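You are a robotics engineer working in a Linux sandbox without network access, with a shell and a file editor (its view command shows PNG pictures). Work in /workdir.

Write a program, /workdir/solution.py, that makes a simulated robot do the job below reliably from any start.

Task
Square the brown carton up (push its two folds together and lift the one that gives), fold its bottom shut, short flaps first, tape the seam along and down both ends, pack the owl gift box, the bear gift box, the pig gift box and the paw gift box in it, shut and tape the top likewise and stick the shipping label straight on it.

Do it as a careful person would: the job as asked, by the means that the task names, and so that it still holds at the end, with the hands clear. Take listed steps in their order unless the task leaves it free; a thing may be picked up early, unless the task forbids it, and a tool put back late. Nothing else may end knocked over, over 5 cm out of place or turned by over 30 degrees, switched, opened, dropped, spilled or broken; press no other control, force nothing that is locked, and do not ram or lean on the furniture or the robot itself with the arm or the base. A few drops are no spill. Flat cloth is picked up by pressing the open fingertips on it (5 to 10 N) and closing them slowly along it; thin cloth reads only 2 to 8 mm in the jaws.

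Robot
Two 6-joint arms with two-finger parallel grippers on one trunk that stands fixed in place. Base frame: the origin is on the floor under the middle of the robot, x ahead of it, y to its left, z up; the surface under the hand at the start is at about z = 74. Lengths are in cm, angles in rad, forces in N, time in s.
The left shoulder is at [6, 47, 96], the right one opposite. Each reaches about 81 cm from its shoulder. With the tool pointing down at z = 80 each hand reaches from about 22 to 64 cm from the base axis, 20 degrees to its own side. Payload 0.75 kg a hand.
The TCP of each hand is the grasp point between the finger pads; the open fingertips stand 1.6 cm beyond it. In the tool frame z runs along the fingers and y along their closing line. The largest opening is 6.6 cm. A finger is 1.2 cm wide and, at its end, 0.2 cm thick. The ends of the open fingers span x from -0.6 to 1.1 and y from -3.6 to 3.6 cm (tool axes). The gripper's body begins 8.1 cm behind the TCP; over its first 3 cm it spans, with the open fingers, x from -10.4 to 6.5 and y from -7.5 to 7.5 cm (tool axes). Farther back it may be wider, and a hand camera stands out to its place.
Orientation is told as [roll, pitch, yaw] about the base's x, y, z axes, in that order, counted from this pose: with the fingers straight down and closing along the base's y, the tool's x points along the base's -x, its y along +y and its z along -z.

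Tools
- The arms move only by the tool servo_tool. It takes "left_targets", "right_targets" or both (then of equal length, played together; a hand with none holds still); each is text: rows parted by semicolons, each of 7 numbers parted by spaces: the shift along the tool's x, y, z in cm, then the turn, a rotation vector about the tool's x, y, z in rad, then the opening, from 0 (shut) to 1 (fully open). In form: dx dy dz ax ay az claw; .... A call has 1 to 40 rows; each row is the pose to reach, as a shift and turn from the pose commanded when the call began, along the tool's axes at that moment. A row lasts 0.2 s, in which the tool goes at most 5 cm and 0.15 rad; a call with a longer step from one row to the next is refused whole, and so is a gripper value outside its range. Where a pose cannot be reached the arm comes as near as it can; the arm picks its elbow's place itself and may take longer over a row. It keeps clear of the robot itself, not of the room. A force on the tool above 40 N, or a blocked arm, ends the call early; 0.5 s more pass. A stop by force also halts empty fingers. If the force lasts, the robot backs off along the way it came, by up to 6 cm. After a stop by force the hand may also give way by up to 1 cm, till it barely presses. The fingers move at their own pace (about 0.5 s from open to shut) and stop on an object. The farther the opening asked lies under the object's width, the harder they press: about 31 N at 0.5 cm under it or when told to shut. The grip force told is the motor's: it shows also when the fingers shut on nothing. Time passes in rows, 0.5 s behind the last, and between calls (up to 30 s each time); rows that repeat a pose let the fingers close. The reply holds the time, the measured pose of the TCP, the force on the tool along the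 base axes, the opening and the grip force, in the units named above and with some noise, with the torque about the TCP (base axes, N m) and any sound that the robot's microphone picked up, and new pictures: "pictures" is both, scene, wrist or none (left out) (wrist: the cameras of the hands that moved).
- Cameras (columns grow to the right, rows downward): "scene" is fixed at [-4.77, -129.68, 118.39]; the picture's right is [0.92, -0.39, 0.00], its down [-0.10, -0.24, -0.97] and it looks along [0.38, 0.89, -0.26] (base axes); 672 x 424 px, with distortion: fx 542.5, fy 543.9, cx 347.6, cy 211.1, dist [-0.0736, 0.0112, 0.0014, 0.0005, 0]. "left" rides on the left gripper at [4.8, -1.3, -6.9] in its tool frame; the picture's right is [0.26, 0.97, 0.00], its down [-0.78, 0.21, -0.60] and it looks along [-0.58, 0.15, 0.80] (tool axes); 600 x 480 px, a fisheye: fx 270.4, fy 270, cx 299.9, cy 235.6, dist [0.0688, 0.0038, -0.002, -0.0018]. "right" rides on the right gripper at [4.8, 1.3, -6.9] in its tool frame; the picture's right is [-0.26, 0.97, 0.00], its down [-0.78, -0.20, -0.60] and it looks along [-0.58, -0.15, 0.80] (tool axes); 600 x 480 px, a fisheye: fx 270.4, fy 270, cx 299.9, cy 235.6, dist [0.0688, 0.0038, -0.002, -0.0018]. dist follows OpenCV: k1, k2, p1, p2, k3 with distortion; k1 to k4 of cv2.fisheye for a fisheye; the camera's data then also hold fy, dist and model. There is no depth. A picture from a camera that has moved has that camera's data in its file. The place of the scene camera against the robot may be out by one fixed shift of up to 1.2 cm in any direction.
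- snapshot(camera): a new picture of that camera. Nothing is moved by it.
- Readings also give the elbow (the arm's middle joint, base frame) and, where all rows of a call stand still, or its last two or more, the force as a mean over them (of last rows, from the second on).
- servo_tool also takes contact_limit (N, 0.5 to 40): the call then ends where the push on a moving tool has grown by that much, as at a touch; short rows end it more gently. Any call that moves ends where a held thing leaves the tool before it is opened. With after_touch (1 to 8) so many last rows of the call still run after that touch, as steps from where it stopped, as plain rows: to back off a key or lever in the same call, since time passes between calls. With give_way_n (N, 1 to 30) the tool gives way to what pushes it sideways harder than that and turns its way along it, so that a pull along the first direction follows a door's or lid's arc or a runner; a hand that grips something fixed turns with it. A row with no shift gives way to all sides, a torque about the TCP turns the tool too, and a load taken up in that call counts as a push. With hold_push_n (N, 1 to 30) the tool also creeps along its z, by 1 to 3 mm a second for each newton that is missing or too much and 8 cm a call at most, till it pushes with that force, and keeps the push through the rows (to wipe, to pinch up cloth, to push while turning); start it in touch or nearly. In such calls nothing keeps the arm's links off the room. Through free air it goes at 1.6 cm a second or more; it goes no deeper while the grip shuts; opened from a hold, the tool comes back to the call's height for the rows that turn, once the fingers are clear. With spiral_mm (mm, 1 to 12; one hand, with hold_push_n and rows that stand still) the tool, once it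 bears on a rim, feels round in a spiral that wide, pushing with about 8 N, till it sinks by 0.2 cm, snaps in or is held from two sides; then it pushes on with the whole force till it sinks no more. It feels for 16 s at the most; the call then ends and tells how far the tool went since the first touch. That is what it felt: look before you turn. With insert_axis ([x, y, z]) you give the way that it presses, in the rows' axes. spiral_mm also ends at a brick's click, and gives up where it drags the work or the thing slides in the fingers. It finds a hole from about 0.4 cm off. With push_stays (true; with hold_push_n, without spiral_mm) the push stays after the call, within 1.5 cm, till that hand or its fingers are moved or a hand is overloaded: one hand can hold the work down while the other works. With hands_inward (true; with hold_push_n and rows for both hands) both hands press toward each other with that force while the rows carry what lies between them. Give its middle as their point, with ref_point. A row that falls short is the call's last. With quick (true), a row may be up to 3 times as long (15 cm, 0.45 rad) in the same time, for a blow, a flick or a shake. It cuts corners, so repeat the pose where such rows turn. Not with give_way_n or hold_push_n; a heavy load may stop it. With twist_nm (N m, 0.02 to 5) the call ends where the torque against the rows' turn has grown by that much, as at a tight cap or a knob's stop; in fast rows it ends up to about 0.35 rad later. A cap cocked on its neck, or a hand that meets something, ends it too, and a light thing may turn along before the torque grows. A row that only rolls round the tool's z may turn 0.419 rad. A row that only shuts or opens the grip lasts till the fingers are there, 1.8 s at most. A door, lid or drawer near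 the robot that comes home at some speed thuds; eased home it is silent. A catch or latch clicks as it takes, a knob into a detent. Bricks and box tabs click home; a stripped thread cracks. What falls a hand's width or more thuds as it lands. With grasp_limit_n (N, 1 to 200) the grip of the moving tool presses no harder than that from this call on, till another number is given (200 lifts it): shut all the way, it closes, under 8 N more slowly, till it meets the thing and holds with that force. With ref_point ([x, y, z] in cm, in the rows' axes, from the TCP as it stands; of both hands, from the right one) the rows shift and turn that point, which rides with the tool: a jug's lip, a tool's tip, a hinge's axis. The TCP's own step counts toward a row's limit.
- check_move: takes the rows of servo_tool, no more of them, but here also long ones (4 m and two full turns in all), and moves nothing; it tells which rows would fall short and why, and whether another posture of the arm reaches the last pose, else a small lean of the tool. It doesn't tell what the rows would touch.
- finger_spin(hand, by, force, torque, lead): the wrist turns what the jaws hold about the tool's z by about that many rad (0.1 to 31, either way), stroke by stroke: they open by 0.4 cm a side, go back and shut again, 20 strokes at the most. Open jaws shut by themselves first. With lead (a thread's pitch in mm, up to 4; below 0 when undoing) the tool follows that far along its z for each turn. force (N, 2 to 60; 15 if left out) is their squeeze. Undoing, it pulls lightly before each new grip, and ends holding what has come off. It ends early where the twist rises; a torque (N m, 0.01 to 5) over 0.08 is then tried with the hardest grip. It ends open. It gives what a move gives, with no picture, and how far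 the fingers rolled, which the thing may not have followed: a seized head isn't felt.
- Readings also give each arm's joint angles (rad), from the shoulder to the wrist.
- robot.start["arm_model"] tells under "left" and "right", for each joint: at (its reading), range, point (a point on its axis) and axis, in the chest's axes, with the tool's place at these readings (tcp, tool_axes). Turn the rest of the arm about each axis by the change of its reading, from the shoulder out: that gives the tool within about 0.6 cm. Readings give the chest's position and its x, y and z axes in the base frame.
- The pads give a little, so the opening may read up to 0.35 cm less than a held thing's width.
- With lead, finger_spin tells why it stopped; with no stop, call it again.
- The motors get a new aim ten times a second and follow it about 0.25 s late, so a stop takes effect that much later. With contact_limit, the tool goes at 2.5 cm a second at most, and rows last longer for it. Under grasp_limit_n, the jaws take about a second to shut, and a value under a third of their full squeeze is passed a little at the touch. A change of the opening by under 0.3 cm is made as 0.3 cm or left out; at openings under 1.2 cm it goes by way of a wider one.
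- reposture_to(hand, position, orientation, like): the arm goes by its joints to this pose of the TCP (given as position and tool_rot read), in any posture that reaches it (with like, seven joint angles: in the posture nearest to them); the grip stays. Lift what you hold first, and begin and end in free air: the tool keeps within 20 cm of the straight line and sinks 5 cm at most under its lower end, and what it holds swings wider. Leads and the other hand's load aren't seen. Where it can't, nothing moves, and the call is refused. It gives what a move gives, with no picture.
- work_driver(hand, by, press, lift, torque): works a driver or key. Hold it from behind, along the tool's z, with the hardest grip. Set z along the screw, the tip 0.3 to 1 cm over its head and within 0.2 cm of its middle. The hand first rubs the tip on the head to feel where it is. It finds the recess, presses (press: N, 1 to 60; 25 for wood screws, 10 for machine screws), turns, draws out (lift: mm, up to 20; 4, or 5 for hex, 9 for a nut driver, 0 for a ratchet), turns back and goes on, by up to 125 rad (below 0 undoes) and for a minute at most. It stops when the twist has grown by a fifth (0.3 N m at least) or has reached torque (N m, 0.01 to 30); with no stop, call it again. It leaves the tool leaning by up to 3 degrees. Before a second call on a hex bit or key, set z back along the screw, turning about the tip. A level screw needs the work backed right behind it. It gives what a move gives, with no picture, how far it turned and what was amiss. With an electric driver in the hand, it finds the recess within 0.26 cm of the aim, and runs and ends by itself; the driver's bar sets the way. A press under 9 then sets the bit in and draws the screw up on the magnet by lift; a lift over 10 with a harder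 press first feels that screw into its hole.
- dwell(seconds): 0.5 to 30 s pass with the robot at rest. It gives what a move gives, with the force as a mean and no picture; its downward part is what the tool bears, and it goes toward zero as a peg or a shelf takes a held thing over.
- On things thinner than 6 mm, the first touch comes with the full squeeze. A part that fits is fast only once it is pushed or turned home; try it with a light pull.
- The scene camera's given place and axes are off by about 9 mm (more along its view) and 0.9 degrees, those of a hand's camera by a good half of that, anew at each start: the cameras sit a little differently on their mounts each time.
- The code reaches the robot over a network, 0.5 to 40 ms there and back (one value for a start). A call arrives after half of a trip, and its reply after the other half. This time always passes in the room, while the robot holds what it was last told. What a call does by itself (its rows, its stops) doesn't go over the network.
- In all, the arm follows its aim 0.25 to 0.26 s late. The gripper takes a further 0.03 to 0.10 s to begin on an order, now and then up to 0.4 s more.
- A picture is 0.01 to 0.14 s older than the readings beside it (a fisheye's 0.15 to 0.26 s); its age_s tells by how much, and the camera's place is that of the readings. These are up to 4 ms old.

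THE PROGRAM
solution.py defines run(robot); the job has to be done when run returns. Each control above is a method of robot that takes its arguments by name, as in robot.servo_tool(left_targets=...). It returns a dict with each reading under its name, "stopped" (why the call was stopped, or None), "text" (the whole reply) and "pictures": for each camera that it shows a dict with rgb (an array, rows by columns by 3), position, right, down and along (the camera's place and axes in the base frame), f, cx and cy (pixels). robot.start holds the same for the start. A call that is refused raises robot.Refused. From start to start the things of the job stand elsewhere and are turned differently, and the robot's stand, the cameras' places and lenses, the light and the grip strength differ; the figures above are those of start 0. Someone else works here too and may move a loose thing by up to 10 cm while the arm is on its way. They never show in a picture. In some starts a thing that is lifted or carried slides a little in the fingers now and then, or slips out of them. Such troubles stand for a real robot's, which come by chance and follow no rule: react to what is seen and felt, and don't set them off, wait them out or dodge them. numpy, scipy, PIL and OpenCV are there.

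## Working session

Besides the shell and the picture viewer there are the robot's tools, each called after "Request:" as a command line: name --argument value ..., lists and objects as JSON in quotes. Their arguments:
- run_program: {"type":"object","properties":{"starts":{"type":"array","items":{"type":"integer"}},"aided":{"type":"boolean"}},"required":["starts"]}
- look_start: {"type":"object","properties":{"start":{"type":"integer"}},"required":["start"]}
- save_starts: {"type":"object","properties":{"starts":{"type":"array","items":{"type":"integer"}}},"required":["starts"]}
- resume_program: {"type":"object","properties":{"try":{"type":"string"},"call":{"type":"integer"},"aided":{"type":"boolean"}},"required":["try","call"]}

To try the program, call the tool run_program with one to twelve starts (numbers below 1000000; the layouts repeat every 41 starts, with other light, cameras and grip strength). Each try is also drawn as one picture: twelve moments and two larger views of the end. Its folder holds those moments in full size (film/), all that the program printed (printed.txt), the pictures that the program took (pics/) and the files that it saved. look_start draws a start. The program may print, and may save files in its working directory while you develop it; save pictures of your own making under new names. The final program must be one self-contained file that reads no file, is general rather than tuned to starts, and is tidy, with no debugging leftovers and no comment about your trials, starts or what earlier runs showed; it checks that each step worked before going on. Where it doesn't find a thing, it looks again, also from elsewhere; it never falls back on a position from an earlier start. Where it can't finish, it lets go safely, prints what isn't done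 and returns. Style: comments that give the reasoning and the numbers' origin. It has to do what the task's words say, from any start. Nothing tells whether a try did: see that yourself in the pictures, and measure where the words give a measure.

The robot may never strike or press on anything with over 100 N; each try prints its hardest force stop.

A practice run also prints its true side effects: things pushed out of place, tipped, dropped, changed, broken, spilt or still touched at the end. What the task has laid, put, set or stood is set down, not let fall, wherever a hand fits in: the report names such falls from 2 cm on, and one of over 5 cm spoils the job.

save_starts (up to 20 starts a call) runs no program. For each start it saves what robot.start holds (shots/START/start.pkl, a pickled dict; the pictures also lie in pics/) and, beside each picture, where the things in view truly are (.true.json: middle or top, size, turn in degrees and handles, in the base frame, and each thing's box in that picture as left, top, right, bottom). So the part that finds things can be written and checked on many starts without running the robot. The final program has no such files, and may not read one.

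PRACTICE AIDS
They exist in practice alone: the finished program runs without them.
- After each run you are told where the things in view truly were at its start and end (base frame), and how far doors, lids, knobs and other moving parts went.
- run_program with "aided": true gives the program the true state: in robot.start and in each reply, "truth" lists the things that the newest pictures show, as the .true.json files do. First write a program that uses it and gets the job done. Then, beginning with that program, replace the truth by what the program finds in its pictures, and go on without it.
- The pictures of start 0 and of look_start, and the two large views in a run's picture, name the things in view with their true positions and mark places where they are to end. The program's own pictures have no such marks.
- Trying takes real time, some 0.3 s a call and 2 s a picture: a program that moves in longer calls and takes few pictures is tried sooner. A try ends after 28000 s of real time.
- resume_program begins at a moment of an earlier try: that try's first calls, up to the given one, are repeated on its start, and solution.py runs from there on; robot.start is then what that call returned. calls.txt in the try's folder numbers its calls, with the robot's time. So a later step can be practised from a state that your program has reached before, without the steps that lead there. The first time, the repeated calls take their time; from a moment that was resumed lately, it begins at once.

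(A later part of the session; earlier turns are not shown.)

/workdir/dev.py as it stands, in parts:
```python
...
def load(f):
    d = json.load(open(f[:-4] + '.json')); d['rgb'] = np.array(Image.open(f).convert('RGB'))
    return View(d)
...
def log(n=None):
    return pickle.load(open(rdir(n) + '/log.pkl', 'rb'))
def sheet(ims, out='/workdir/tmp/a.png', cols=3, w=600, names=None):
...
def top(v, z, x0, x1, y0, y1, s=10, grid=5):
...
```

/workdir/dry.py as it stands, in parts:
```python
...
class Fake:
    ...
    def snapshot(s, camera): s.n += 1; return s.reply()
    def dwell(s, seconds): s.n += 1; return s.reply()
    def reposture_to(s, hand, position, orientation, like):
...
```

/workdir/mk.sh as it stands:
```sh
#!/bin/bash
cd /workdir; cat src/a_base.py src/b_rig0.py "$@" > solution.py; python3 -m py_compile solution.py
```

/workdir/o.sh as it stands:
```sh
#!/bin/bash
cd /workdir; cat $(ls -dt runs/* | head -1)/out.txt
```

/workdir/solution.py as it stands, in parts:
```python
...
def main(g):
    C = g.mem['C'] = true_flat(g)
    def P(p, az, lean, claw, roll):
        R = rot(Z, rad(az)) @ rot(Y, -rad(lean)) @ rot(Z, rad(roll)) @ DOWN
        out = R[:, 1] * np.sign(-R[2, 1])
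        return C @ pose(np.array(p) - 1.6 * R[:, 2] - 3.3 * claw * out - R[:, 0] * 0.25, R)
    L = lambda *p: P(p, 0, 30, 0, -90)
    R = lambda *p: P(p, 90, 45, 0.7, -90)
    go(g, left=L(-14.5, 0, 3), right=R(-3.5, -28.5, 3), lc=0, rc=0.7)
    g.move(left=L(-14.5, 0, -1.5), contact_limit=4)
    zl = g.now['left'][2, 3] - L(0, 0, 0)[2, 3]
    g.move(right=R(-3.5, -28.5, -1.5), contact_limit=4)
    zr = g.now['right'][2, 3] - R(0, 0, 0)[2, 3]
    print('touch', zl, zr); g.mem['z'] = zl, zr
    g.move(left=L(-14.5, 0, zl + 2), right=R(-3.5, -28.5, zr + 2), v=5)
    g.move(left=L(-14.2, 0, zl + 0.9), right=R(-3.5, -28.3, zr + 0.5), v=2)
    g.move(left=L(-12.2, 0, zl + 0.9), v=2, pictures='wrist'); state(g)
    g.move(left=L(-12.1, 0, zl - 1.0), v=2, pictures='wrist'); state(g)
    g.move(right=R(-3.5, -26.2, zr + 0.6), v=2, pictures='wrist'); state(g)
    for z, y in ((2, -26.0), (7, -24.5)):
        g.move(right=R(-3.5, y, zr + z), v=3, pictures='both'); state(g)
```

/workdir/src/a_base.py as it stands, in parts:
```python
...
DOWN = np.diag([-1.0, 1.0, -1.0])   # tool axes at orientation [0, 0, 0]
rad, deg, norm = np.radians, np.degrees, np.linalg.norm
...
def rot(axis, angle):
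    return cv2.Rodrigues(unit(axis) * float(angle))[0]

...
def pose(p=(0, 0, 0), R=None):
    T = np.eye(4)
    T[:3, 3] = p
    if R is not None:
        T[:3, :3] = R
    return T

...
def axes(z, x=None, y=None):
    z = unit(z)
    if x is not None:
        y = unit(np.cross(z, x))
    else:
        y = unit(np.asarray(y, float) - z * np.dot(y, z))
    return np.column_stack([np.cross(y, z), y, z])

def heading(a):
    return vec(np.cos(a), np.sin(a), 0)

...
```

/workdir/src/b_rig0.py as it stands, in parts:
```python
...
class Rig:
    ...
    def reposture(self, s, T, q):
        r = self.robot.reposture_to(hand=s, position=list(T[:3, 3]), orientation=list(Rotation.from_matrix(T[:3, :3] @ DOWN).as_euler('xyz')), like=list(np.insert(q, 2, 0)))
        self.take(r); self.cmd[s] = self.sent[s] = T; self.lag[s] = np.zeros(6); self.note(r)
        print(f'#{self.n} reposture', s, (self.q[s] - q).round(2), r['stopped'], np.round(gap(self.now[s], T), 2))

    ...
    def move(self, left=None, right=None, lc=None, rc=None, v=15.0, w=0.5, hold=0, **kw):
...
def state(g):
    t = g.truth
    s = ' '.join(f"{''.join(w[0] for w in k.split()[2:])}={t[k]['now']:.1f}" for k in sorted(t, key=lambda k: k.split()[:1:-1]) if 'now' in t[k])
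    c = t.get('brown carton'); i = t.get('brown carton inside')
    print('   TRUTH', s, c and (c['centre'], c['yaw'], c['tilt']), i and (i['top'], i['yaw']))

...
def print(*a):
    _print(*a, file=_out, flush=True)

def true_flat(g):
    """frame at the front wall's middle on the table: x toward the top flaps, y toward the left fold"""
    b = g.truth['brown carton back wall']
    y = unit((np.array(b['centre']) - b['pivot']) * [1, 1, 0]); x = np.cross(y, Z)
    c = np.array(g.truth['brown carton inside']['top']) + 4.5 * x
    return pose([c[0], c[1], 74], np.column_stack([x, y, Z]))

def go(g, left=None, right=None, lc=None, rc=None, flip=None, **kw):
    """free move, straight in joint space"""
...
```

View /workdir/tmp/a.png

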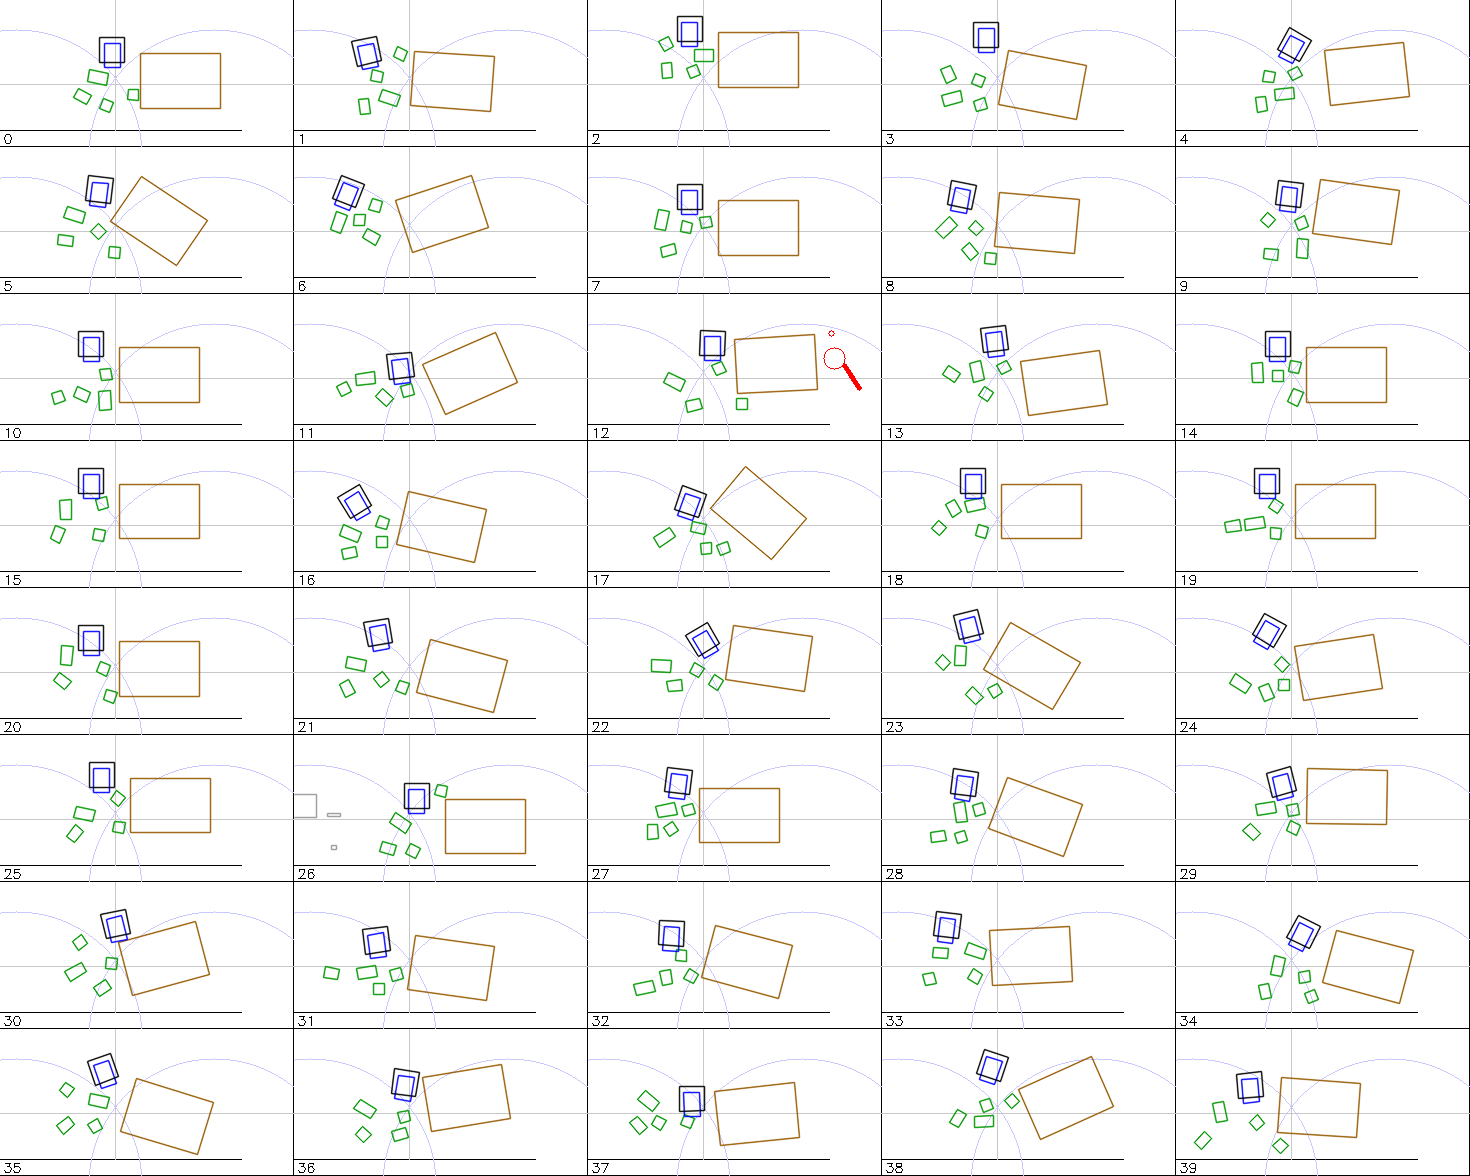

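```bash
cd /workdir && cat > tmp/t.py <<'E'
import sys; sys.path.insert(0,'/workdir')
from dev import *
for n in range(4,14):
    try: L=log(n)
    except Exception as e: continue
    o=[]
    for e in L:
        r=e['reply']
        t={x['name']:x for x in r.get('truth') or []}
        if 'brown carton right wall' in t and 'left_position' in r:
            w=t['brown carton right wall']; b=t.get('brown carton back wall',{}); l=t.get('brown carton left wall',{})
            print(n,e['n'],w['now'],b.get('now'),l.get('now'),'hinge',w['pivot'],'fold',b.get('pivot'),'F',r['left_wrist_force'],r['right_wrist_force'])
E
python3 tmp/t.py; ls exp; cat exp/e5.py | head -30
```

```text
4 1 2.0 178.0 2.0 hinge [41.5, -34.0, 74.3] fold [41.5, -50.0, 74.9] F [2.0, -2.3, 2.1] [-1.6, 0.5, 1.1]
4 3 2.0 178.0 None hinge [41.5, -34.0, 74.3] fold [41.5, -50.0, 74.9] F [0.8, -2.6, 2.1] [3.7, -1.1, 0.0]
4 5 2.0 178.0 None hinge [41.5, -34.0, 74.3] fold [41.5, -50.0, 74.9] F [1.0, -2.7, 2.0] [-5.7, 0.9, -0.6]
4 7 2.0 178.0 None hinge [41.5, -34.0, 74.3] fold [41.5, -50.0, 74.9] F [0.7, -2.6, 1.4] [-3.2, 0.9, 0.0]
4 9 2.0 178.0 None hinge [41.5, -34.0, 74.3] fold [41.5, -50.0, 74.9] F [1.5, -2.4, 1.9] [3.8, -1.3, -0.3]
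4 10 2.0 178.0 2.0 hinge [41.5, -34.0, 74.3] fold [41.5, -50.0, 74.9] F [1.5, -2.4, 1.4] [-4.0, 1.9, 0.5]
4 12 2.0 178.0 2.0 hinge [41.5, -34.0, 74.3] fold [41.5, -50.0, 74.9] F [1.4, -1.8, 2.2] [2.5, -0.2, -1.4]
4 14 2.0 178.0 2.0 hinge [41.5, -34.0, 74.3] fold [41.5, -50.0, 74.9] F [-2.0, 3.4, 0.8] [-1.5, 0.8, 0.4]
4 15 2.0 178.0 2.0 hinge [41.5, -34.0, 74.3] fold [41.5, -50.0, 74.9] F [-5.0, 8.7, 7.6] [-0.8, -0.7, 0.8]
4 16 2.0 178.0 2.0 hinge [41.5, -34.0, 74.3] fold [41.5, -50.0, 74.9] F [-3.7, 8.0, 6.8] [2.0, -6.7, 4.2]
5 1 2.0 178.0 2.0 hinge [41.5, -34.0, 74.3] fold [41.5, -50.0, 74.9] F [-1.5, 3.4, 1.3] [-1.8, 0.7, 1.3]
5 2 2.0 178.0 2.0 hinge [41.5, -34.0, 74.3] fold [41.5, -50.0, 74.9] F [-2.7, 2.9, 2.0] [0.7, 0.4, 1.4]
5 3 2.0 178.0 2.0 hinge [41.5, -34.0, 74.3] fold [41.5, -50.0, 74.9] F [-2.8, 3.7, 0.6] [0.8, -8.6, 10.8]
5 4 2.0 178.0 2.0 hinge [41.5, -34.0, 74.3] fold [41.5, -50.0, 74.9] F [-2.1, 2.3, 1.5] [2.7, -0.5, -2.4]
5 5 2.0 178.0 2.0 hinge [41.5, -34.0, 74.3] fold [41.5, -50.0, 74.9] F [-1.7, 3.7, 1.8] [-0.2, -0.1, -2.3]
5 6 2.0 178.0 2.0 hinge [41.5, -34.0, 74.3] fold [41.5, -50.0, 74.9] F [-2.7, 3.7, 1.3] [-2.3, -2.4, -0.6]
5 7 2.0 178.0 2.0 hinge [41.5, -34.0, 74.3] fold [41.5, -50.0, 74.9] F [-3.4, 4.1, 0.7] [3.3, 0.5, -0.4]
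5 8 2.0 178.0 2.0 hinge [41.5, -34.0, 74.3] fold [41.5, -50.0, 74.9] F [-3.3, 3.8, 1.3] [2.7, 0.9, -0.6]
6 1 2.0 178.0 2.0 hinge [41.5, -34.0, 74.3] fold [41.5, -50.0, 74.9] F [-1.5, 3.3, 1.2] [0.1, -0.3, 1.8]
6 2 2.0 178.0 2.0 hinge [41.5, -34.0, 74.3] fold [41.5, -50.0, 74.9] F [-2.8, 2.9, 2.0] [0.7, 0.5, 1.4]
6 3 2.0 178.0 2.0 hinge [41.5, -33.9, 74.3] fold [41.5, -49.9, 74.9] F [-2.8, 3.9, 0.6] [0.5, -4.2, 3.3]
6 4 2.0 178.0 2.0 hinge [41.5, -33.5, 74.3] fold [41.3, -49.5, 74.9] F [-3.4, 3.4, 1.5] [1.7, -0.2, -1.2]
6 5 2.0 178.0 2.0 hinge [41.5, -33.5, 74.3] fold [41.3, -49.5, 74.9] F [-2.1, 3.4, 1.3] [-0.3, 0.0, -1.7]
6 6 2.0 178.0 2.0 hinge [41.5, -33.5, 74.3] fold [41.3, -49.5, 74.9] F [-2.3, 3.9, 2.4] [-2.4, -0.4, -0.7]
6 7 2.0 178.0 2.0 hinge [41.5, -33.5, 74.3] fold [41.3, -49.5, 74.9] F [-2.7, 5.0, 1.3] [3.0, 1.0, -0.7]
6 8 2.0 178.0 2.0 hinge [41.5, -33.5, 74.3] fold [41.3, -49.5, 74.9] F [-2.6, 4.0, 1.8] [3.1, 1.2, 0.0]
7 1 2.0 178.0 2.0 hinge [41.5, -34.0, 74.3] fold [41.5, -50.0, 74.9] F [-1.5, 3.3, 1.2] [1.3, -0.5, 2.0]
7 2 2.0 178.0 2.0 hinge [41.5, -34.0, 74.3] fold [41.5, -50.0, 74.9] F [-2.4, 2.5, 1.8] [0.6, 0.6, 1.5]
7 3 2.0 178.0 2.0 hinge [41.5, -34.0, 74.3] fold [41.5, -50.0, 74.9] F [-0.9, 1.8, 4.6] [0.1, -1.1, -0.9]
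7 4 2.0 178.0 2.0 hinge [41.5, -34.0, 74.3] fold [41.5, -50.0, 74.9] F [-3.0, 4.3, 6.3] [0.5, 0.1, -0.8]
7 5 2.0 178.0 2.0 hinge [41.6, -32.7, 74.3] fold [41.5, -48.7, 74.9] F [1.4, -0.2, 0.7] [0.0, -0.1, -0.3]
7 6 2.0 178.0 2.0 hinge [41.7, -32.5, 74.3] fold [41.5, -48.5, 74.9] F [0.7, 0.6, 1.1] [0.8, -6.4, 4.4]
7 7 2.0 178.0 2.0 hinge [41.6, -32.2, 76.7] fold [41.0, -48.0, 79.0] F [-0.9, 6.3, 4.3] [0.6, -7.3, -1.3]
7 8 2.0 178.0 2.0 hinge [41.6, -32.4, 74.3] fold [41.0, -48.4, 74.9] F [1.6, -0.7, 0.9] [0.9, -0.6, -1.8]
7 9 2.0 178.0 2.0 hinge [41.6, -32.4, 74.3] fold [41.1, -48.4, 74.9] F [1.2, -0.8, 0.0] [-1.4, -0.7, -0.7]
7 10 2.0 178.0 2.0 hinge [41.6, -32.4, 74.3] fold [41.1, -48.4, 74.9] F [1.1, -0.7, 0.6] [2.8, 1.5, -0.7]
7 11 2.0 178.0 2.0 hinge [41.6, -32.4, 74.3] fold [41.1, -48.4, 74.9] F [1.7, -1.0, 0.9] [3.9, 0.3, 0.2]
8 1 2.0 178.0 2.0 hinge [41.9, -31.8, 76.7] fold [41.0, -47.6, 79.0] F [-4.6, 11.4, 3.7] [0.8, -8.2, -0.7]
8 2 2.0 178.0 2.0 hinge [42.1, -31.8, 76.7] fold [41.0, -47.6, 79.0] F [-5.5, 15.7, 4.9] [0.8, -12.5, -0.7]
8 3 2.0 178.0 2.0 hinge [42.3, -31.9, 76.7] fold [41.0, -47.7, 79.0] F [-5.8, 17.9, 7.0] [-0.1, -16.0, -0.4]
8 4 2.0 178.0 2.1 hinge [42.6, -31.9, 76.7] fold [41.0, -47.6, 79.0] F [-6.7, 21.9, 9.6] [-0.9, -20.4, 0.8]
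8 5 2.0 178.0 2.1 hinge [42.9, -31.8, 76.7] fold [41.0, -47.6, 79.0] F [-8.0, 24.0, 11.9] [-0.2, -22.7, 0.5]
8 6 2.0 178.0 2.0 hinge [42.9, -32.0, 74.3] fold [41.0, -47.9, 74.9] F [0.0, 0.4, -0.5] [-0.2, -0.2, -0.4]
9 4 2.0 178.0 2.0 hinge [42.2, -15.9, 74.3] fold [41.4, -31.9, 74.9] F [0.7, -0.9, 0.3] [2.5, 1.6, 3.5]
9 5 2.0 178.0 2.0 hinge [42.2, -15.9, 74.3] fold [41.4, -31.9, 74.9] F [-3.8, 2.9, 0.7] [-1.9, -1.3, 1.8]
9 6 2.0 178.0 2.0 hinge [42.2, -15.9, 74.3] fold [41.4, -31.9, 74.9] F [-4.0, 3.3, 0.1] [0.2, -1.3, -2.0]
9 7 2.0 178.0 2.0 hinge [42.2, -16.0, 74.3] fold [41.3, -32.0, 74.9] F [-3.0, 4.7, 0.9] [0.5, 0.5, -0.9]
9 8 2.0 178.0 2.0 hinge [42.2, -16.2, 74.3] fold [41.3, -32.2, 74.9] F [-3.2, 4.1, 0.9] [0.4, 0.4, -1.0]
9 9 2.0 178.0 2.0 hinge [42.2, -16.7, 74.3] fold [41.3, -32.7, 74.9] F [-2.6, 4.9, 0.8] [1.3, 0.2, -0.3]
9 10 2.0 178.0 2.0 hinge [42.2, -17.2, 74.3] fold [41.3, -33.1, 74.9] F [-2.6, 5.3, 0.9] [0.9, -0.4, -0.5]
9 11 2.0 178.0 2.0 hinge [42.2, -17.6, 74.3] fold [41.4, -33.6, 74.9] F [-3.6, 4.9, 1.3] [-1.1, -1.1, -0.5]
10 1 2.0 178.0 2.0 hinge [38.1, -18.1, 74.3] fold [34.5, -33.7, 74.9] F [-3.0, 3.3, -1.1] [0.7, 0.6, 1.1]
10 2 2.0 178.0 2.0 hinge [38.1, -18.1, 74.3] fold [34.5, -33.7, 74.9] F [0.2, -0.7, 0.9] [-0.7, -1.1, 1.7]
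10 3 2.0 178.0 2.0 hinge [38.1, -18.1, 74.3] fold [34.5, -33.7, 74.9] F [1.3, -2.1, 0.0] [-1.0, -0.5, -0.7]
10 4 2.0 178.0 2.0 hinge [38.6, -16.5, 74.3] fold [35.3, -32.2, 74.9] F [-0.5, 2.3, 0.0] [0.9, 0.5, -0.6]
10 5 2.0 178.0 2.0 hinge [38.8, -16.2, 74.4] fold [35.4, -31.9, 75.0] F [-2.9, 7.4, 0.4] [-1.4, -5.3, 1.2]
10 6 2.0 178.0 2.0 hinge [38.6, -16.3, 75.4] fold [35.0, -31.8, 76.7] F [-2.8, 4.8, 0.2] [-0.7, -2.4, -3.2]
10 7 2.0 178.0 2.0 hinge [38.8, -16.0, 75.4] fold [35.1, -31.5, 76.7] F [-3.7, 10.0, 0.4] [0.1, -5.2, -1.4]
10 8 2.0 178.0 2.0 hinge [39.2, -15.7, 75.4] fold [35.4, -31.2, 76.7] F [-2.5, 13.3, 2.0] [-0.4, -8.8, -0.8]
10 9 2.0 178.0 2.0 hinge [39.6, -15.5, 75.4] fold [35.7, -31.0, 76.8] F [-2.9, 16.2, 2.6] [-1.9, -12.0, -0.3]
10 10 2.0 178.0 2.0 hinge [40.1, -15.2, 75.5] fold [36.1, -30.6, 76.8] F [-2.5, 19.3, 3.3] [-1.8, -15.5, 0.5]
10 11 2.0 178.0 2.0 hinge [40.6, -14.9, 75.5] fold [36.4, -30.3, 76.9] F [-2.6, 22.7, 4.3] [-2.7, -17.4, 1.5]
11 1 2.0 178.0 2.0 hinge [40.6, -15.0, 74.3] fold [36.7, -30.5, 74.9] F [3.2, -7.4, 2.6] [0.1, -0.4, 1.1]
11 2 2.0 178.0 2.0 hinge [40.6, -15.0, 74.3] fold [36.7, -30.5, 74.9] F [-0.3, -0.9, -1.5] [-1.1, -0.7, -1.6]
11 3 2.0 178.0 None hinge [40.6, -15.0, 74.3] fold [36.7, -30.5, 74.9] F [0.8, -0.5, 0.8] [-4.2, -1.3, 0.2]
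11 4 2.0 178.0 None hinge [40.6, -15.0, 74.3] fold [36.7, -30.5, 74.9] F [-2.5, 7.6, 8.2] [0.1, 0.0, 0.8]
11 5 2.0 178.0 None hinge [40.7, -15.0, 74.3] fold [36.9, -30.6, 74.9] F [-2.2, 3.6, 3.0] [8.3, 2.5, 3.8]
11 6 2.0 178.0 None hinge [40.7, -15.0, 74.6] fold [36.7, -30.5, 75.2] F [-1.0, -1.4, 2.0] [8.2, 0.8, -2.3]
11 7 2.0 178.0 None hinge [40.7, -14.6, 76.3] fold [36.5, -30.0, 78.0] F [-0.7, -4.5, -2.2] [3.3, 0.4, -2.8]
11 8 2.0 178.0 None hinge [41.4, -13.0, 80.9] fold [37.3, -27.8, 85.4] F [-0.7, -3.1, -1.8] [-3.4, -4.2, -0.4]
11 9 2.0 178.0 None hinge [41.3, -13.2, 74.3] fold [36.9, -28.5, 74.9] F [1.2, -3.8, -0.8] [-4.6, -1.9, 1.1]
12 1 2.0 178.0 2.0 hinge [46.5, -24.0, 74.3] fold [46.5, -40.0, 74.9] F [-1.5, 3.6, 0.6] [0.2, -0.3, 0.9]
12 2 2.0 178.0 2.0 hinge [46.5, -24.0, 74.3] fold [46.5, -40.0, 74.9] F [-1.4, 4.8, 1.1] [0.5, 0.8, 0.9]
12 3 2.0 178.0 2.0 hinge [46.5, -24.0, 74.3] fold [46.5, -40.0, 74.9] F [-1.4, 4.7, 1.5] [0.5, 0.5, 0.8]
12 4 2.0 178.0 2.0 hinge [46.5, -24.0, 74.3] fold [46.5, -40.0, 74.9] F [-2.4, 6.4, 1.2] [0.6, 0.5, 0.7]
12 5 2.0 178.0 2.0 hinge [46.9, -24.6, 74.4] fold [47.0, -40.6, 74.9] F [-3.9, 8.0, 14.6] [0.9, -0.6, 1.5]
12 6 2.0 178.0 2.0 hinge [46.9, -24.6, 74.3] fold [47.0, -40.6, 74.9] F [-4.0, 9.2, 13.8] [0.8, 0.2, 1.9]
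12 7 2.0 178.0 2.0 hinge [46.9, -24.6, 74.3] fold [47.0, -40.6, 74.9] F [-4.4, 8.6, 14.5] [-0.5, 0.7, 1.2]
12 8 2.0 178.0 2.0 hinge [46.9, -24.6, 74.3] fold [47.0, -40.6, 74.9] F [-4.5, 7.9, 14.2] [-1.6, -1.8, 0.4]
13 1 2.0 178.0 2.0 hinge [46.5, -24.0, 74.3] fold [46.5, -40.0, 74.9] F [-1.4, 2.9, 1.2] [1.5, 0.8, -1.7]
13 2 2.0 178.0 2.0 hinge [46.5, -24.0, 74.3] fold [46.5, -40.0, 74.9] F [-0.5, 1.0, 4.1] [0.2, 0.2, -0.5]
13 3 2.0 178.0 2.0 hinge [46.5, -24.0, 74.3] fold [46.5, -40.0, 74.9] F [0.6, -4.1, -0.6] [0.0, 0.4, 0.5]
13 4 2.0 178.0 2.0 hinge [47.1, -24.0, 74.3] fold [45.8, -39.9, 74.9] F [-2.4, 4.2, 2.1] [0.0, -0.2, 0.2]
13 5 2.0 178.0 2.0 hinge [47.1, -24.0, 74.3] fold [45.8, -39.9, 74.9] F [-3.3, 3.8, 8.8] [-0.6, 0.1, 1.5]
13 6 2.0 178.0 2.0 hinge [47.1, -24.0, 74.4] fold [45.8, -39.9, 74.9] F [-0.5, 0.3, 4.4] [-6.1, -2.8, 13.5]
13 7 2.4 177.6 2.4 hinge [47.6, -23.8, 74.4] fold [46.7, -39.8, 75.1] F [-0.5, 1.3, -0.1] [0.1, 0.2, -1.4]
13 8 2.0 178.0 2.0 hinge [47.7, -23.8, 74.4] fold [46.7, -39.8, 74.9] F [-0.1, 1.3, 0.3] [-0.1, -1.2, -1.8]
e1.py
e2.py
e3.py
e4.py
e5.py
e6.py
e7.py
e8.py
e9.py
def main(g):
    C = true_flat(g); ey = C[:3, 1]
    L = lambda y, z: C @ tool([0, y, z], -90, 0, 0)
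    R = lambda y, z: C @ tool([0, y, z], 90, 0, 0)
    g.move(left=L(12.5, 10), right=R(-29, 8), lc=0.6, rc=0.5)
    g.move(left=L(12.2, 2), right=R(-29, 0.1), v=5)
    g.move(left=L(12.2, -2), contact_limit=4)
    g.move(right=R(-22, 0.1), contact_limit=9, pictures='wrist')
    g.move(right=shifted(g.cmd['right'], ey * 1.2), left=shifted(g.cmd['left'], -ey * 0.6), v=3, pictures='wrist')
    g.move(right=shifted(g.cmd['right'], Z * 2.5), v=3, pictures='scene'); state(g)
    for i in range(5):
        g.move(right=shifted(g.cmd['right'], ey * 0.7) @ pose(R=rot(Y, -rad(2))), left=shifted(g.cmd['left'], -ey * 0.5), v=3, pictures='scene')
        state(g)
        if g.truth['brown carton back wall']['now'] < 172: break
    g.snap('left'); g.snap('right')
```

```bash
cd /workdir && cat > exp/e9.py <<'E'
def main(g):
    C = g.mem['C'] = true_flat(g)
    def P(p, az, lean, claw, edge):
        d = heading(rad(az)) * np.sin(rad(lean)) - Z * np.cos(rad(lean))
        R = axes(d, x=edge)
        out = R[:, 1] * np.sign(-R[2, 1])
        return C @ pose(np.array(p) - 1.6 * R[:, 2] - 3.3 * claw * out - R[:, 0] * (0.8 if R[2, 0] < -.05 else -0.3 if R[2, 0] > 0.05 else 0.25), R)
    L = lambda *p: P(p, -50, 45, 0, -Y)
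    R = lambda *p: P(p, 90, 45, 0.7, X)
    go(g, left=L(-14.5, 0, 3), right=R(-3.5, -28.5, 3), lc=0, rc=0.7)
    g.reposture('left', g.cmd['left'], g.q['left'])
    print(g.robot.check_move(left_targets='0 0 1 0 0 0 0')['text'])
    g.move(left=L(-14.5, 0, -1.5), contact_limit=4)
    zl = g.now['left'][2, 3] - L(0, 0, 0)[2, 3]
    g.move(right=R(-3.5, -28.5, -1.5), contact_limit=4)
    zr = g.now['right'][2, 3] - R(0, 0, 0)[2, 3]
    print('touch', zl, zr); g.mem['z'] = zl, zr
    g.move(left=L(-14.5, 0, zl + 2), right=R(-3.5, -28.5, zr + 2), v=5)
    g.move(left=L(-14.2, 0, zl + 0.9), right=R(-3.5, -28.3, zr + 0.5), v=2)
    g.move(left=L(-12.4, 0, zl + 0.9), v=2, pictures='wrist'); state(g)
    g.move(left=L(-12.3, 0, zl - 0.6), v=2, pictures='wrist'); state(g)
    g.move(right=R(-3.5, -26.2, zr + 0.5), v=2, pictures='wrist'); state(g)
    for z, y in ((2, -26.0), (7, -24.5)):
        g.move(right=R(-3.5, y, zr + z), v=3, pictures='both'); state(g)
E
./mk.sh exp/e9.py && python3 dry.py 16 -v 2>&1 | tail -12; sed -i 's/    def dwell(s, seconds)/    def check_move(s, **k): return {"text": ""}\n    def dwell(s, seconds)/' dry.py;  python3 dry.py 16 -v
```

```text
#1 reposture left
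#2 rows=38 {'left stand': (-2.26, 0)} ('l', [1.23, 0.63, 1.88, 0.52, -0.18, 1.85]) ('r', [-0.04, 0.27, 2.61, 1.5, 0.75, 1.94])
#3 reposture left
dry end 3 calls 8 s
Traceback (most recent call last):
  File "/workdir/dry.py", line 67, in <module>
    try: run(f)
         ~~~^^^
  File "<string>", line 309, in run
  File "<string>", line 376, in main
AttributeError: 'Fake' object has no attribute 'check_move'
#1 reposture left
#2 rows=38 {'left stand': (-2.26, 0)} ('l', [1.23, 0.63, 1.88, 0.52, -0.18, 1.85]) ('r', [-0.04, 0.27, 2.61, 1.5, 0.75, 1.94])
#3 reposture left
#4 rows=2 {'left stand': (-2.16, 0)} ('l', [1.23, 0.76, 1.85, 0.34, -0.27, 2.03])
#5 rows=2 {'right stand': (-0.06, 1)} ('r', [-0.04, 0.51, 2.57, 1.7, 0.77, 1.66])
#6 rows=3 {'left stand': (-2.26, 2), 'right stand': (-0.03, 0)} ('l', [1.23, 0.67, 1.88, 0.41, -0.22, 1.95]) ('r', [-0.04, 0.4, 2.6, 1.61, 0.75, 1.77])
#7 rows=4 {'left stand': (-2.15, 0), 'right stand': (-0.05, 3)} ('l', [1.22, 0.73, 1.85, 0.36, -0.24, 2.01]) ('r', [-0.02, 0.5, 2.57, 1.69, 0.76, 1.68])
#8 rows=5 {'left stand': (-1.4, 0)} ('l', [1.18, 0.75, 1.8, 0.28, -0.2, 2.06])
#9 rows=4 {'left stand': (0.08, 0), 'left table': (0.7, 3)} ('l', [1.18, 0.79, 1.79, 0.24, -0.24, 2.09])
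#10 rows=6 {'right stand': (0.03, 0)} ('r', [0.07, 0.5, 2.55, 1.77, 0.74, 1.71])
#11 rows=3 {'right stand': (0.56, 0)} ('r', [0.08, 0.41, 2.58, 1.71, 0.73, 1.79])
#12 rows=9 {'right stand': (1.23, 0)} ('r', [0.15, 0.19, 2.57, 1.52, 0.71, 2.12])
dry end 12 calls 20 s
```

```bash
cd /workdir && cat > tmp/t.py <<'E'
import sys; sys.path.insert(0,'/workdir')
from dev import *
N=[6,15,19,23,27,28,32,33]
sheet([top(load(f'shots/{n}/pics/000_scene.png'),76,15,80,-80,40,s=3,grid=20) for n in N],cols=4,w=360,names=['      %d'%n for n in N])
E
python3 tmp/t.py
```

```text
(no output)
```

View /workdir/tmp/a.png

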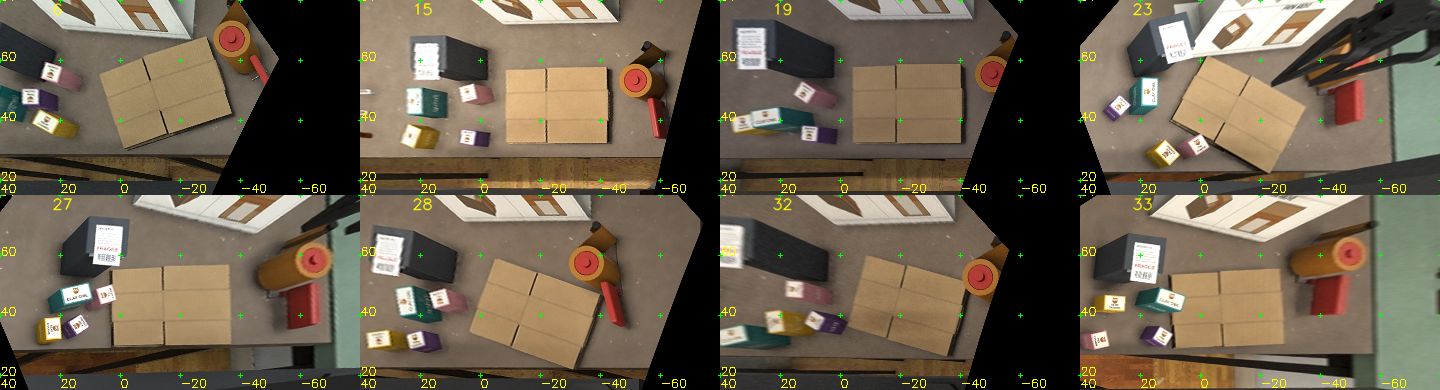

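```bash
cd /workdir && sed -i 's/P(p, -50, 45, 0, -Y)/P(p, -45, 45, 0, Y)/; s/P(p, 90, 45, 0.7, X)/P(p, 90, 45, 0.7, -X)/' exp/e9.py && ./mk.sh exp/e9.py && python3 dry.py 33 -v
```

```text
#1 rows=23 {'left stand': (-1.81, 22)} ('l', [1.32, 0.8, 1.54, -1.27, 0.4, 0.72]) ('r', [-0.09, 0.54, 2.02, 0.96, 1.0, -0.85])
#2 reposture left
#3 rows=2 {'left stand': (-1.85, 0), 'left table': (-0.24, 1)} ('l', [1.32, 0.92, 1.5, -1.46, 0.38, 0.93])
#4 rows=2 {} ('r', [-0.1, 0.67, 1.98, 1.02, 0.94, -0.96])
#5 rows=2 {'left stand': (-1.84, 1), 'left table': (0.89, 0)} ('l', [1.32, 0.88, 1.51, -1.43, 0.38, 0.89]) ('r', [-0.09, 0.6, 2.01, 0.99, 0.97, -0.91])
#6 rows=4 {'left stand': (-1.04, 3), 'left table': (-0.79, 3)} ('l', [1.31, 0.93, 1.49, -1.48, 0.37, 0.95]) ('r', [-0.08, 0.67, 1.99, 1.03, 0.94, -0.96])
#7 rows=5 {'left stand': (-0.71, 0), 'left table': (-0.84, 4)} ('l', [1.27, 0.94, 1.47, -1.46, 0.35, 0.89])
#8 rows=4 {'left stand': (-0.59, 3), 'left table': (-2.33, 3)} ('l', [1.27, 0.98, 1.45, -1.53, 0.35, 0.96])
#9 rows=6 {} ('r', [-0.03, 0.66, 2.01, 1.07, 0.91, -0.94])
#10 rows=3 {} ('r', [-0.02, 0.6, 2.02, 1.04, 0.94, -0.9])
#11 rows=9 {} ('r', [0.02, 0.46, 2.04, 0.99, 0.98, -0.75])
dry end 11 calls 17 s
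```

```bash
cd /workdir && sed -i 's/P(p, -45, 45, 0, Y)/P(p, -35, 35, 0, Y)/' exp/e9.py && ./mk.sh exp/e9.py && python3 dry.py 33 -v
```

```text
#1 rows=19 {'left stand': (-1.32, 18)} ('l', [1.32, 0.86, 1.31, -0.71, 0.63, 0.19]) ('r', [-0.09, 0.54, 2.02, 0.96, 1.0, -0.85])
#2 reposture left
#3 rows=2 {'left stand': (-1.31, 1)} ('l', [1.32, 0.96, 1.28, -0.79, 0.57, 0.29])
#4 rows=2 {} ('r', [-0.1, 0.67, 1.98, 1.02, 0.94, -0.96])
#5 rows=2 {'left stand': (-1.31, 1)} ('l', [1.32, 0.92, 1.3, -0.76, 0.59, 0.26]) ('r', [-0.09, 0.6, 2.01, 0.99, 0.97, -0.91])
#6 rows=4 {'left stand': (-1.2, 0)} ('l', [1.31, 0.97, 1.28, -0.78, 0.56, 0.28]) ('r', [-0.08, 0.67, 1.99, 1.03, 0.94, -0.96])
#7 rows=5 {'left stand': (-0.47, 0)} ('l', [1.27, 0.98, 1.25, -0.75, 0.56, 0.22])
#8 rows=4 {'left stand': (1.02, 0), 'left table': (0.27, 3)} ('l', [1.27, 1.01, 1.23, -0.78, 0.54, 0.25])
#9 rows=6 {} ('r', [-0.03, 0.66, 2.01, 1.07, 0.91, -0.94])
#10 rows=3 {} ('r', [-0.02, 0.6, 2.02, 1.04, 0.94, -0.9])
#11 rows=9 {} ('r', [0.02, 0.46, 2.04, 0.99, 0.98, -0.75])
dry end 11 calls 16 s
```

```bash
cd /workdir && python3 - <<'E'
s=open('exp/e9.py').read()
s=s.replace("L = lambda *p: P(p, -35, 35, 0, Y)","""RL = rot(X, -rad(25)) @ rot(Y, -rad(16)) @ DOWN
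    L = lambda *p: C @ pose(np.array(p) - RL @ [-0.3, 0, 1.6], RL)""").replace('zl + 0.9','zl + 0.55').replace('zl - 0.6','zl - 1.0')
open('exp/e9.py','w').write(s)
E
./mk.sh exp/e9.py && python3 dry.py 33 -v
```

```text
#1 rows=15 {} ('l', [1.23, 0.81, 1.39, -0.3, 0.48, 1.56]) ('r', [-0.09, 0.54, 2.02, 0.96, 1.0, -0.85])
#2 reposture left
#3 rows=2 {} ('l', [1.23, 0.91, 1.36, -0.36, 0.4, 1.63])
#4 rows=2 {} ('r', [-0.1, 0.67, 1.98, 1.02, 0.94, -0.96])
#5 rows=2 {} ('l', [1.23, 0.86, 1.38, -0.33, 0.43, 1.6]) ('r', [-0.09, 0.6, 2.01, 0.99, 0.97, -0.91])
#6 rows=4 {} ('l', [1.22, 0.92, 1.35, -0.36, 0.39, 1.62]) ('r', [-0.08, 0.67, 1.99, 1.03, 0.94, -0.96])
#7 rows=5 {} ('l', [1.19, 0.94, 1.32, -0.3, 0.41, 1.53])
#8 rows=4 {'left table': (0.66, 3)} ('l', [1.18, 0.97, 1.31, -0.32, 0.38, 1.56])
#9 rows=6 {} ('r', [-0.03, 0.66, 2.01, 1.07, 0.91, -0.94])
#10 rows=3 {} ('r', [-0.02, 0.6, 2.02, 1.04, 0.94, -0.9])
#11 rows=9 {} ('r', [0.02, 0.46, 2.04, 0.99, 0.98, -0.75])
dry end 11 calls 15 s
```

Request:
run_program --starts '[33]' --aided true

```text
start 33: the program ran to its end; ended at 18 s after 12 calls; force stops 0; side effects: pk carton front bottom is still touched; picture: runs/015_start33/film.png
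truly, at the start (base frame, cm): brown carton middle [44.2, -8.0, 74.2], turned -87.0 degrees; owl gift box middle [47.0, 10.3, 76.1], turned -109.0 degrees; brown carton inside top [39.8, -8.2, 82.3], turned -87.0 degrees; bear gift box middle [46.1, 27.2, 75.6], turned -94.0 degrees; pig gift box middle [33.8, 32.4, 75.7], turned -167.0 degrees; paw gift box middle [35.0, 10.5, 75.4], turned -122.0 degrees; shipping label middle [56.9, 24.3, 81.5], turned -97.0 degrees; brown carton left bottom flap middle [35.4, -5.4, 74.8], turned to 0.0 degrees (shut 90.0, open 0.0); brown carton front bottom flap middle [35.1, -8.4, 74.2], turned to 0.0 degrees (shut 90.0, open 0.0); brown carton left wall middle [44.1, -5.0, 74.8], turned to 2.0 degrees (shut 90.0, open 0.0); brown carton back bottom flap middle [35.8, -24.4, 75.1], turned to 0.0 degrees (shut 90.0, open 0.0); label feeder middle [59.5, 24.0, 77.7], turned -97.0 degrees; brown carton back wall middle [45.0, -24.0, 75.1], turned to 178.0 degrees (shut 90.0, open 0.0); brown carton left top flap middle [52.8, -4.6, 74.8], turned to 0.0 degrees (shut 90.0, open 0.0); brown carton front top flap middle [53.4, -7.6, 74.2], turned to 0.0 degrees (shut 90.0, open 0.0); brown carton back top flap middle [54.1, -23.5, 75.1], turned to 0.0 degrees (shut 90.0, open 0.0)
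truly, at the end (base frame, cm): brown carton middle [44.5, -8.3, 74.2], turned -88.0 degrees; owl gift box middle [47.0, 10.3, 76.1], turned -109.0 degrees; brown carton inside top [40.1, -8.5, 82.3], turned -88.0 degrees; bear gift box middle [46.1, 27.2, 75.6], turned -94.0 degrees; pig gift box middle [33.8, 32.4, 75.7], turned -167.0 degrees; paw gift box middle [35.0, 10.5, 75.4], turned -122.0 degrees; shipping label middle [56.9, 24.3, 81.5], turned -97.0 degrees; brown carton front bottom flap middle [35.4, -8.7, 74.2], turned to -0.0 degrees (shut 90.0, open 0.0); brown carton left bottom flap middle [35.6, -5.6, 74.8], turned to 0.0 degrees (shut 90.0, open 0.0); brown carton right bottom flap middle [36.6, -27.6, 74.5], turned to -0.0 degrees (shut 90.0, open 0.0); brown carton back wall middle [45.2, -24.3, 75.1], turned to 178.0 degrees (shut 90.0, open 0.0); brown carton left wall middle [44.4, -5.3, 74.8], turned to 2.0 degrees (shut 90.0, open 0.0); brown carton back bottom flap middle [36.1, -24.6, 75.1], turned to 0.0 degrees (shut 90.0, open 0.0); brown carton back top flap middle [54.3, -23.9, 75.1], turned to 0.0 degrees (shut 90.0, open 0.0); brown carton left top flap middle [53.1, -4.9, 74.8], turned to 0.0 degrees (shut 90.0, open 0.0); brown carton front top flap middle [53.6, -7.9, 74.2], turned to 0.0 degrees (shut 90.0, open 0.0)
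truly, parts that move: brown carton left bottom flap turns from 90 (shut) to 0 (open) degrees: 0 at the start, 0 to 0 on the way, 0 at the end; brown carton front bottom flap turns from 90 (shut) to 0 (open) degrees: 0 at the start, 0 to 0 on the way, -0 at the end; brown carton left wall turns from 90 (shut) to 0 (open) degrees: 2 at the start, 2 to 2 on the way, 2 at the end; brown carton back bottom flap turns from 90 (shut) to 0 (open) degrees: 0 at the start, 0 to 0 on the way, 0 at the end; brown carton back wall turns from 90 (shut) to 0 (open) degrees: 178 at the start, 178 to 178 on the way, 178 at the end; brown carton left top flap turns from 90 (shut) to 0 (open) degrees: 0 at the start, 0 to 0 on the way, 0 at the end; brown carton front top flap turns from 90 (shut) to 0 (open) degrees: 0 at the start, 0 to 0 on the way, 0 at the end; brown carton back top flap turns from 90 (shut) to 0 (open) degrees: 0 at the start, 0 to 0 on the way, 0 at the end
```

```bash
cd /workdir && ./o.sh && python3 dev.py all 3 480
```

```text
#1 t=4 l p=28.4 -7.8 77.6 e=-0.7 0.3 -0.7 er=1 F=0 2 2 w=0.0
#1 t=4 r p=42.4 -36.0 79.5 e=0.0 0.2 -0.2 er=1 F=1 0 2 w=4.59
#2 reposture left [-0.01  0.01 -0.    0.01  0.   -0.01] None [1.1  0.02]
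every row is in reach
#3 t=6 l p=28.8 -7.7 75.8 e=-0.4 0.6 -0.0 er=2 F=-2 4 6 w=0.0
   NOTE stopped in row 2 (left hand) the force on the tool changed by as much as was asked; the commanded pose now lies on the row's line, as far along as the tool got
   STOPPED stopped in row 2 (left hand): touch
#4 t=7 r p=42.5 -36.0 78.4 e=0.0 0.3 -0.0 er=1 F=1 1 -0 w=4.59
   NOTE stopped in row 1 (right hand) the force on the tool changed by as much as was asked; the commanded pose now lies on the row's line, as far along as the tool got
   STOPPED stopped in row 1 (right hand): touch
touch 0.5310253479382112 1.5952124855605945
#5 t=8 l p=28.7 -7.5 77.5 e=-0.4 0.6 -0.3 er=2 F=2 -4 -2 w=0.0
#5 t=8 r p=42.3 -35.8 80.6 e=0.0 0.3 0.3 er=1 F=2 -0 -2 w=4.59
#6 t=10 l p=29.1 -7.6 76.8 e=-0.2 0.4 0.4 er=2 F=-1 4 1 w=0.0
#6 t=10 r p=42.1 -35.5 79.1 e=-0.2 0.4 0.3 er=1 F=-3 -0 1 w=4.59
#7 t=11 l p=30.8 -7.4 76.6 e=-0.4 0.6 0.2 er=2 F=-2 3 0 w=0.0
   TRUTH bbf=0.0 fbf=0.0 lbf=0.0 rbf=-0.0 btf=0.0 ltf=0.0 bw=178.0 lw=2.0 ([44.3, -8.0, 74.2], -88.0, 0) ([39.8, -8.2, 82.3], -88.0)
#8 t=13 l p=31.1 -7.9 76.0 e=-0.1 0.1 1.2 er=1 F=-4 6 10 w=0.0
   TRUTH bbf=0.0 fbf=-0.0 lbf=0.0 rbf=-0.0 btf=0.0 ltf=0.0 bw=178.0 lw=2.0 ([44.5, -8.3, 74.2], -88.0, 0) ([40.1, -8.5, 82.3], -88.0)
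#9 t=14 r p=42.2 -33.5 79.0 e=0.0 0.3 0.2 er=1 F=2 -0 0 w=4.59
   TRUTH bbf=0.0 fbf=-0.0 lbf=0.0 rbf=-0.0 btf=0.0 rtf=-0.0 bw=178.0 lw=2.0 rw=2.0 ([44.5, -8.3, 74.2], -88.0, 0) ([40.1, -8.5, 82.3], -88.0)
#10 t=16 r p=42.2 -33.4 80.7 e=0.0 0.3 0.3 er=1 F=3 1 -3 w=4.59
   TRUTH bbf=0.0 fbf=-0.0 lbf=0.0 rbf=-0.0 btf=0.0 rtf=-0.0 bw=178.0 lw=2.0 rw=2.0 ([44.5, -8.3, 74.2], -88.0, 0) ([40.1, -8.5, 82.3], -88.0)
#11 t=18 r p=42.0 -31.9 85.4 e=-0.1 0.2 0.0 er=1 F=0 -0 -2 w=4.59
   TRUTH bbf=0.0 fbf=-0.0 lbf=0.0 rbf=-0.0 btf=0.0 ftf=0.0 ltf=0.0 bw=178.0 lw=2.0 ([44.5, -8.3, 74.2], -88.0, 0) ([40.1, -8.5, 82.3], -88.0)
```

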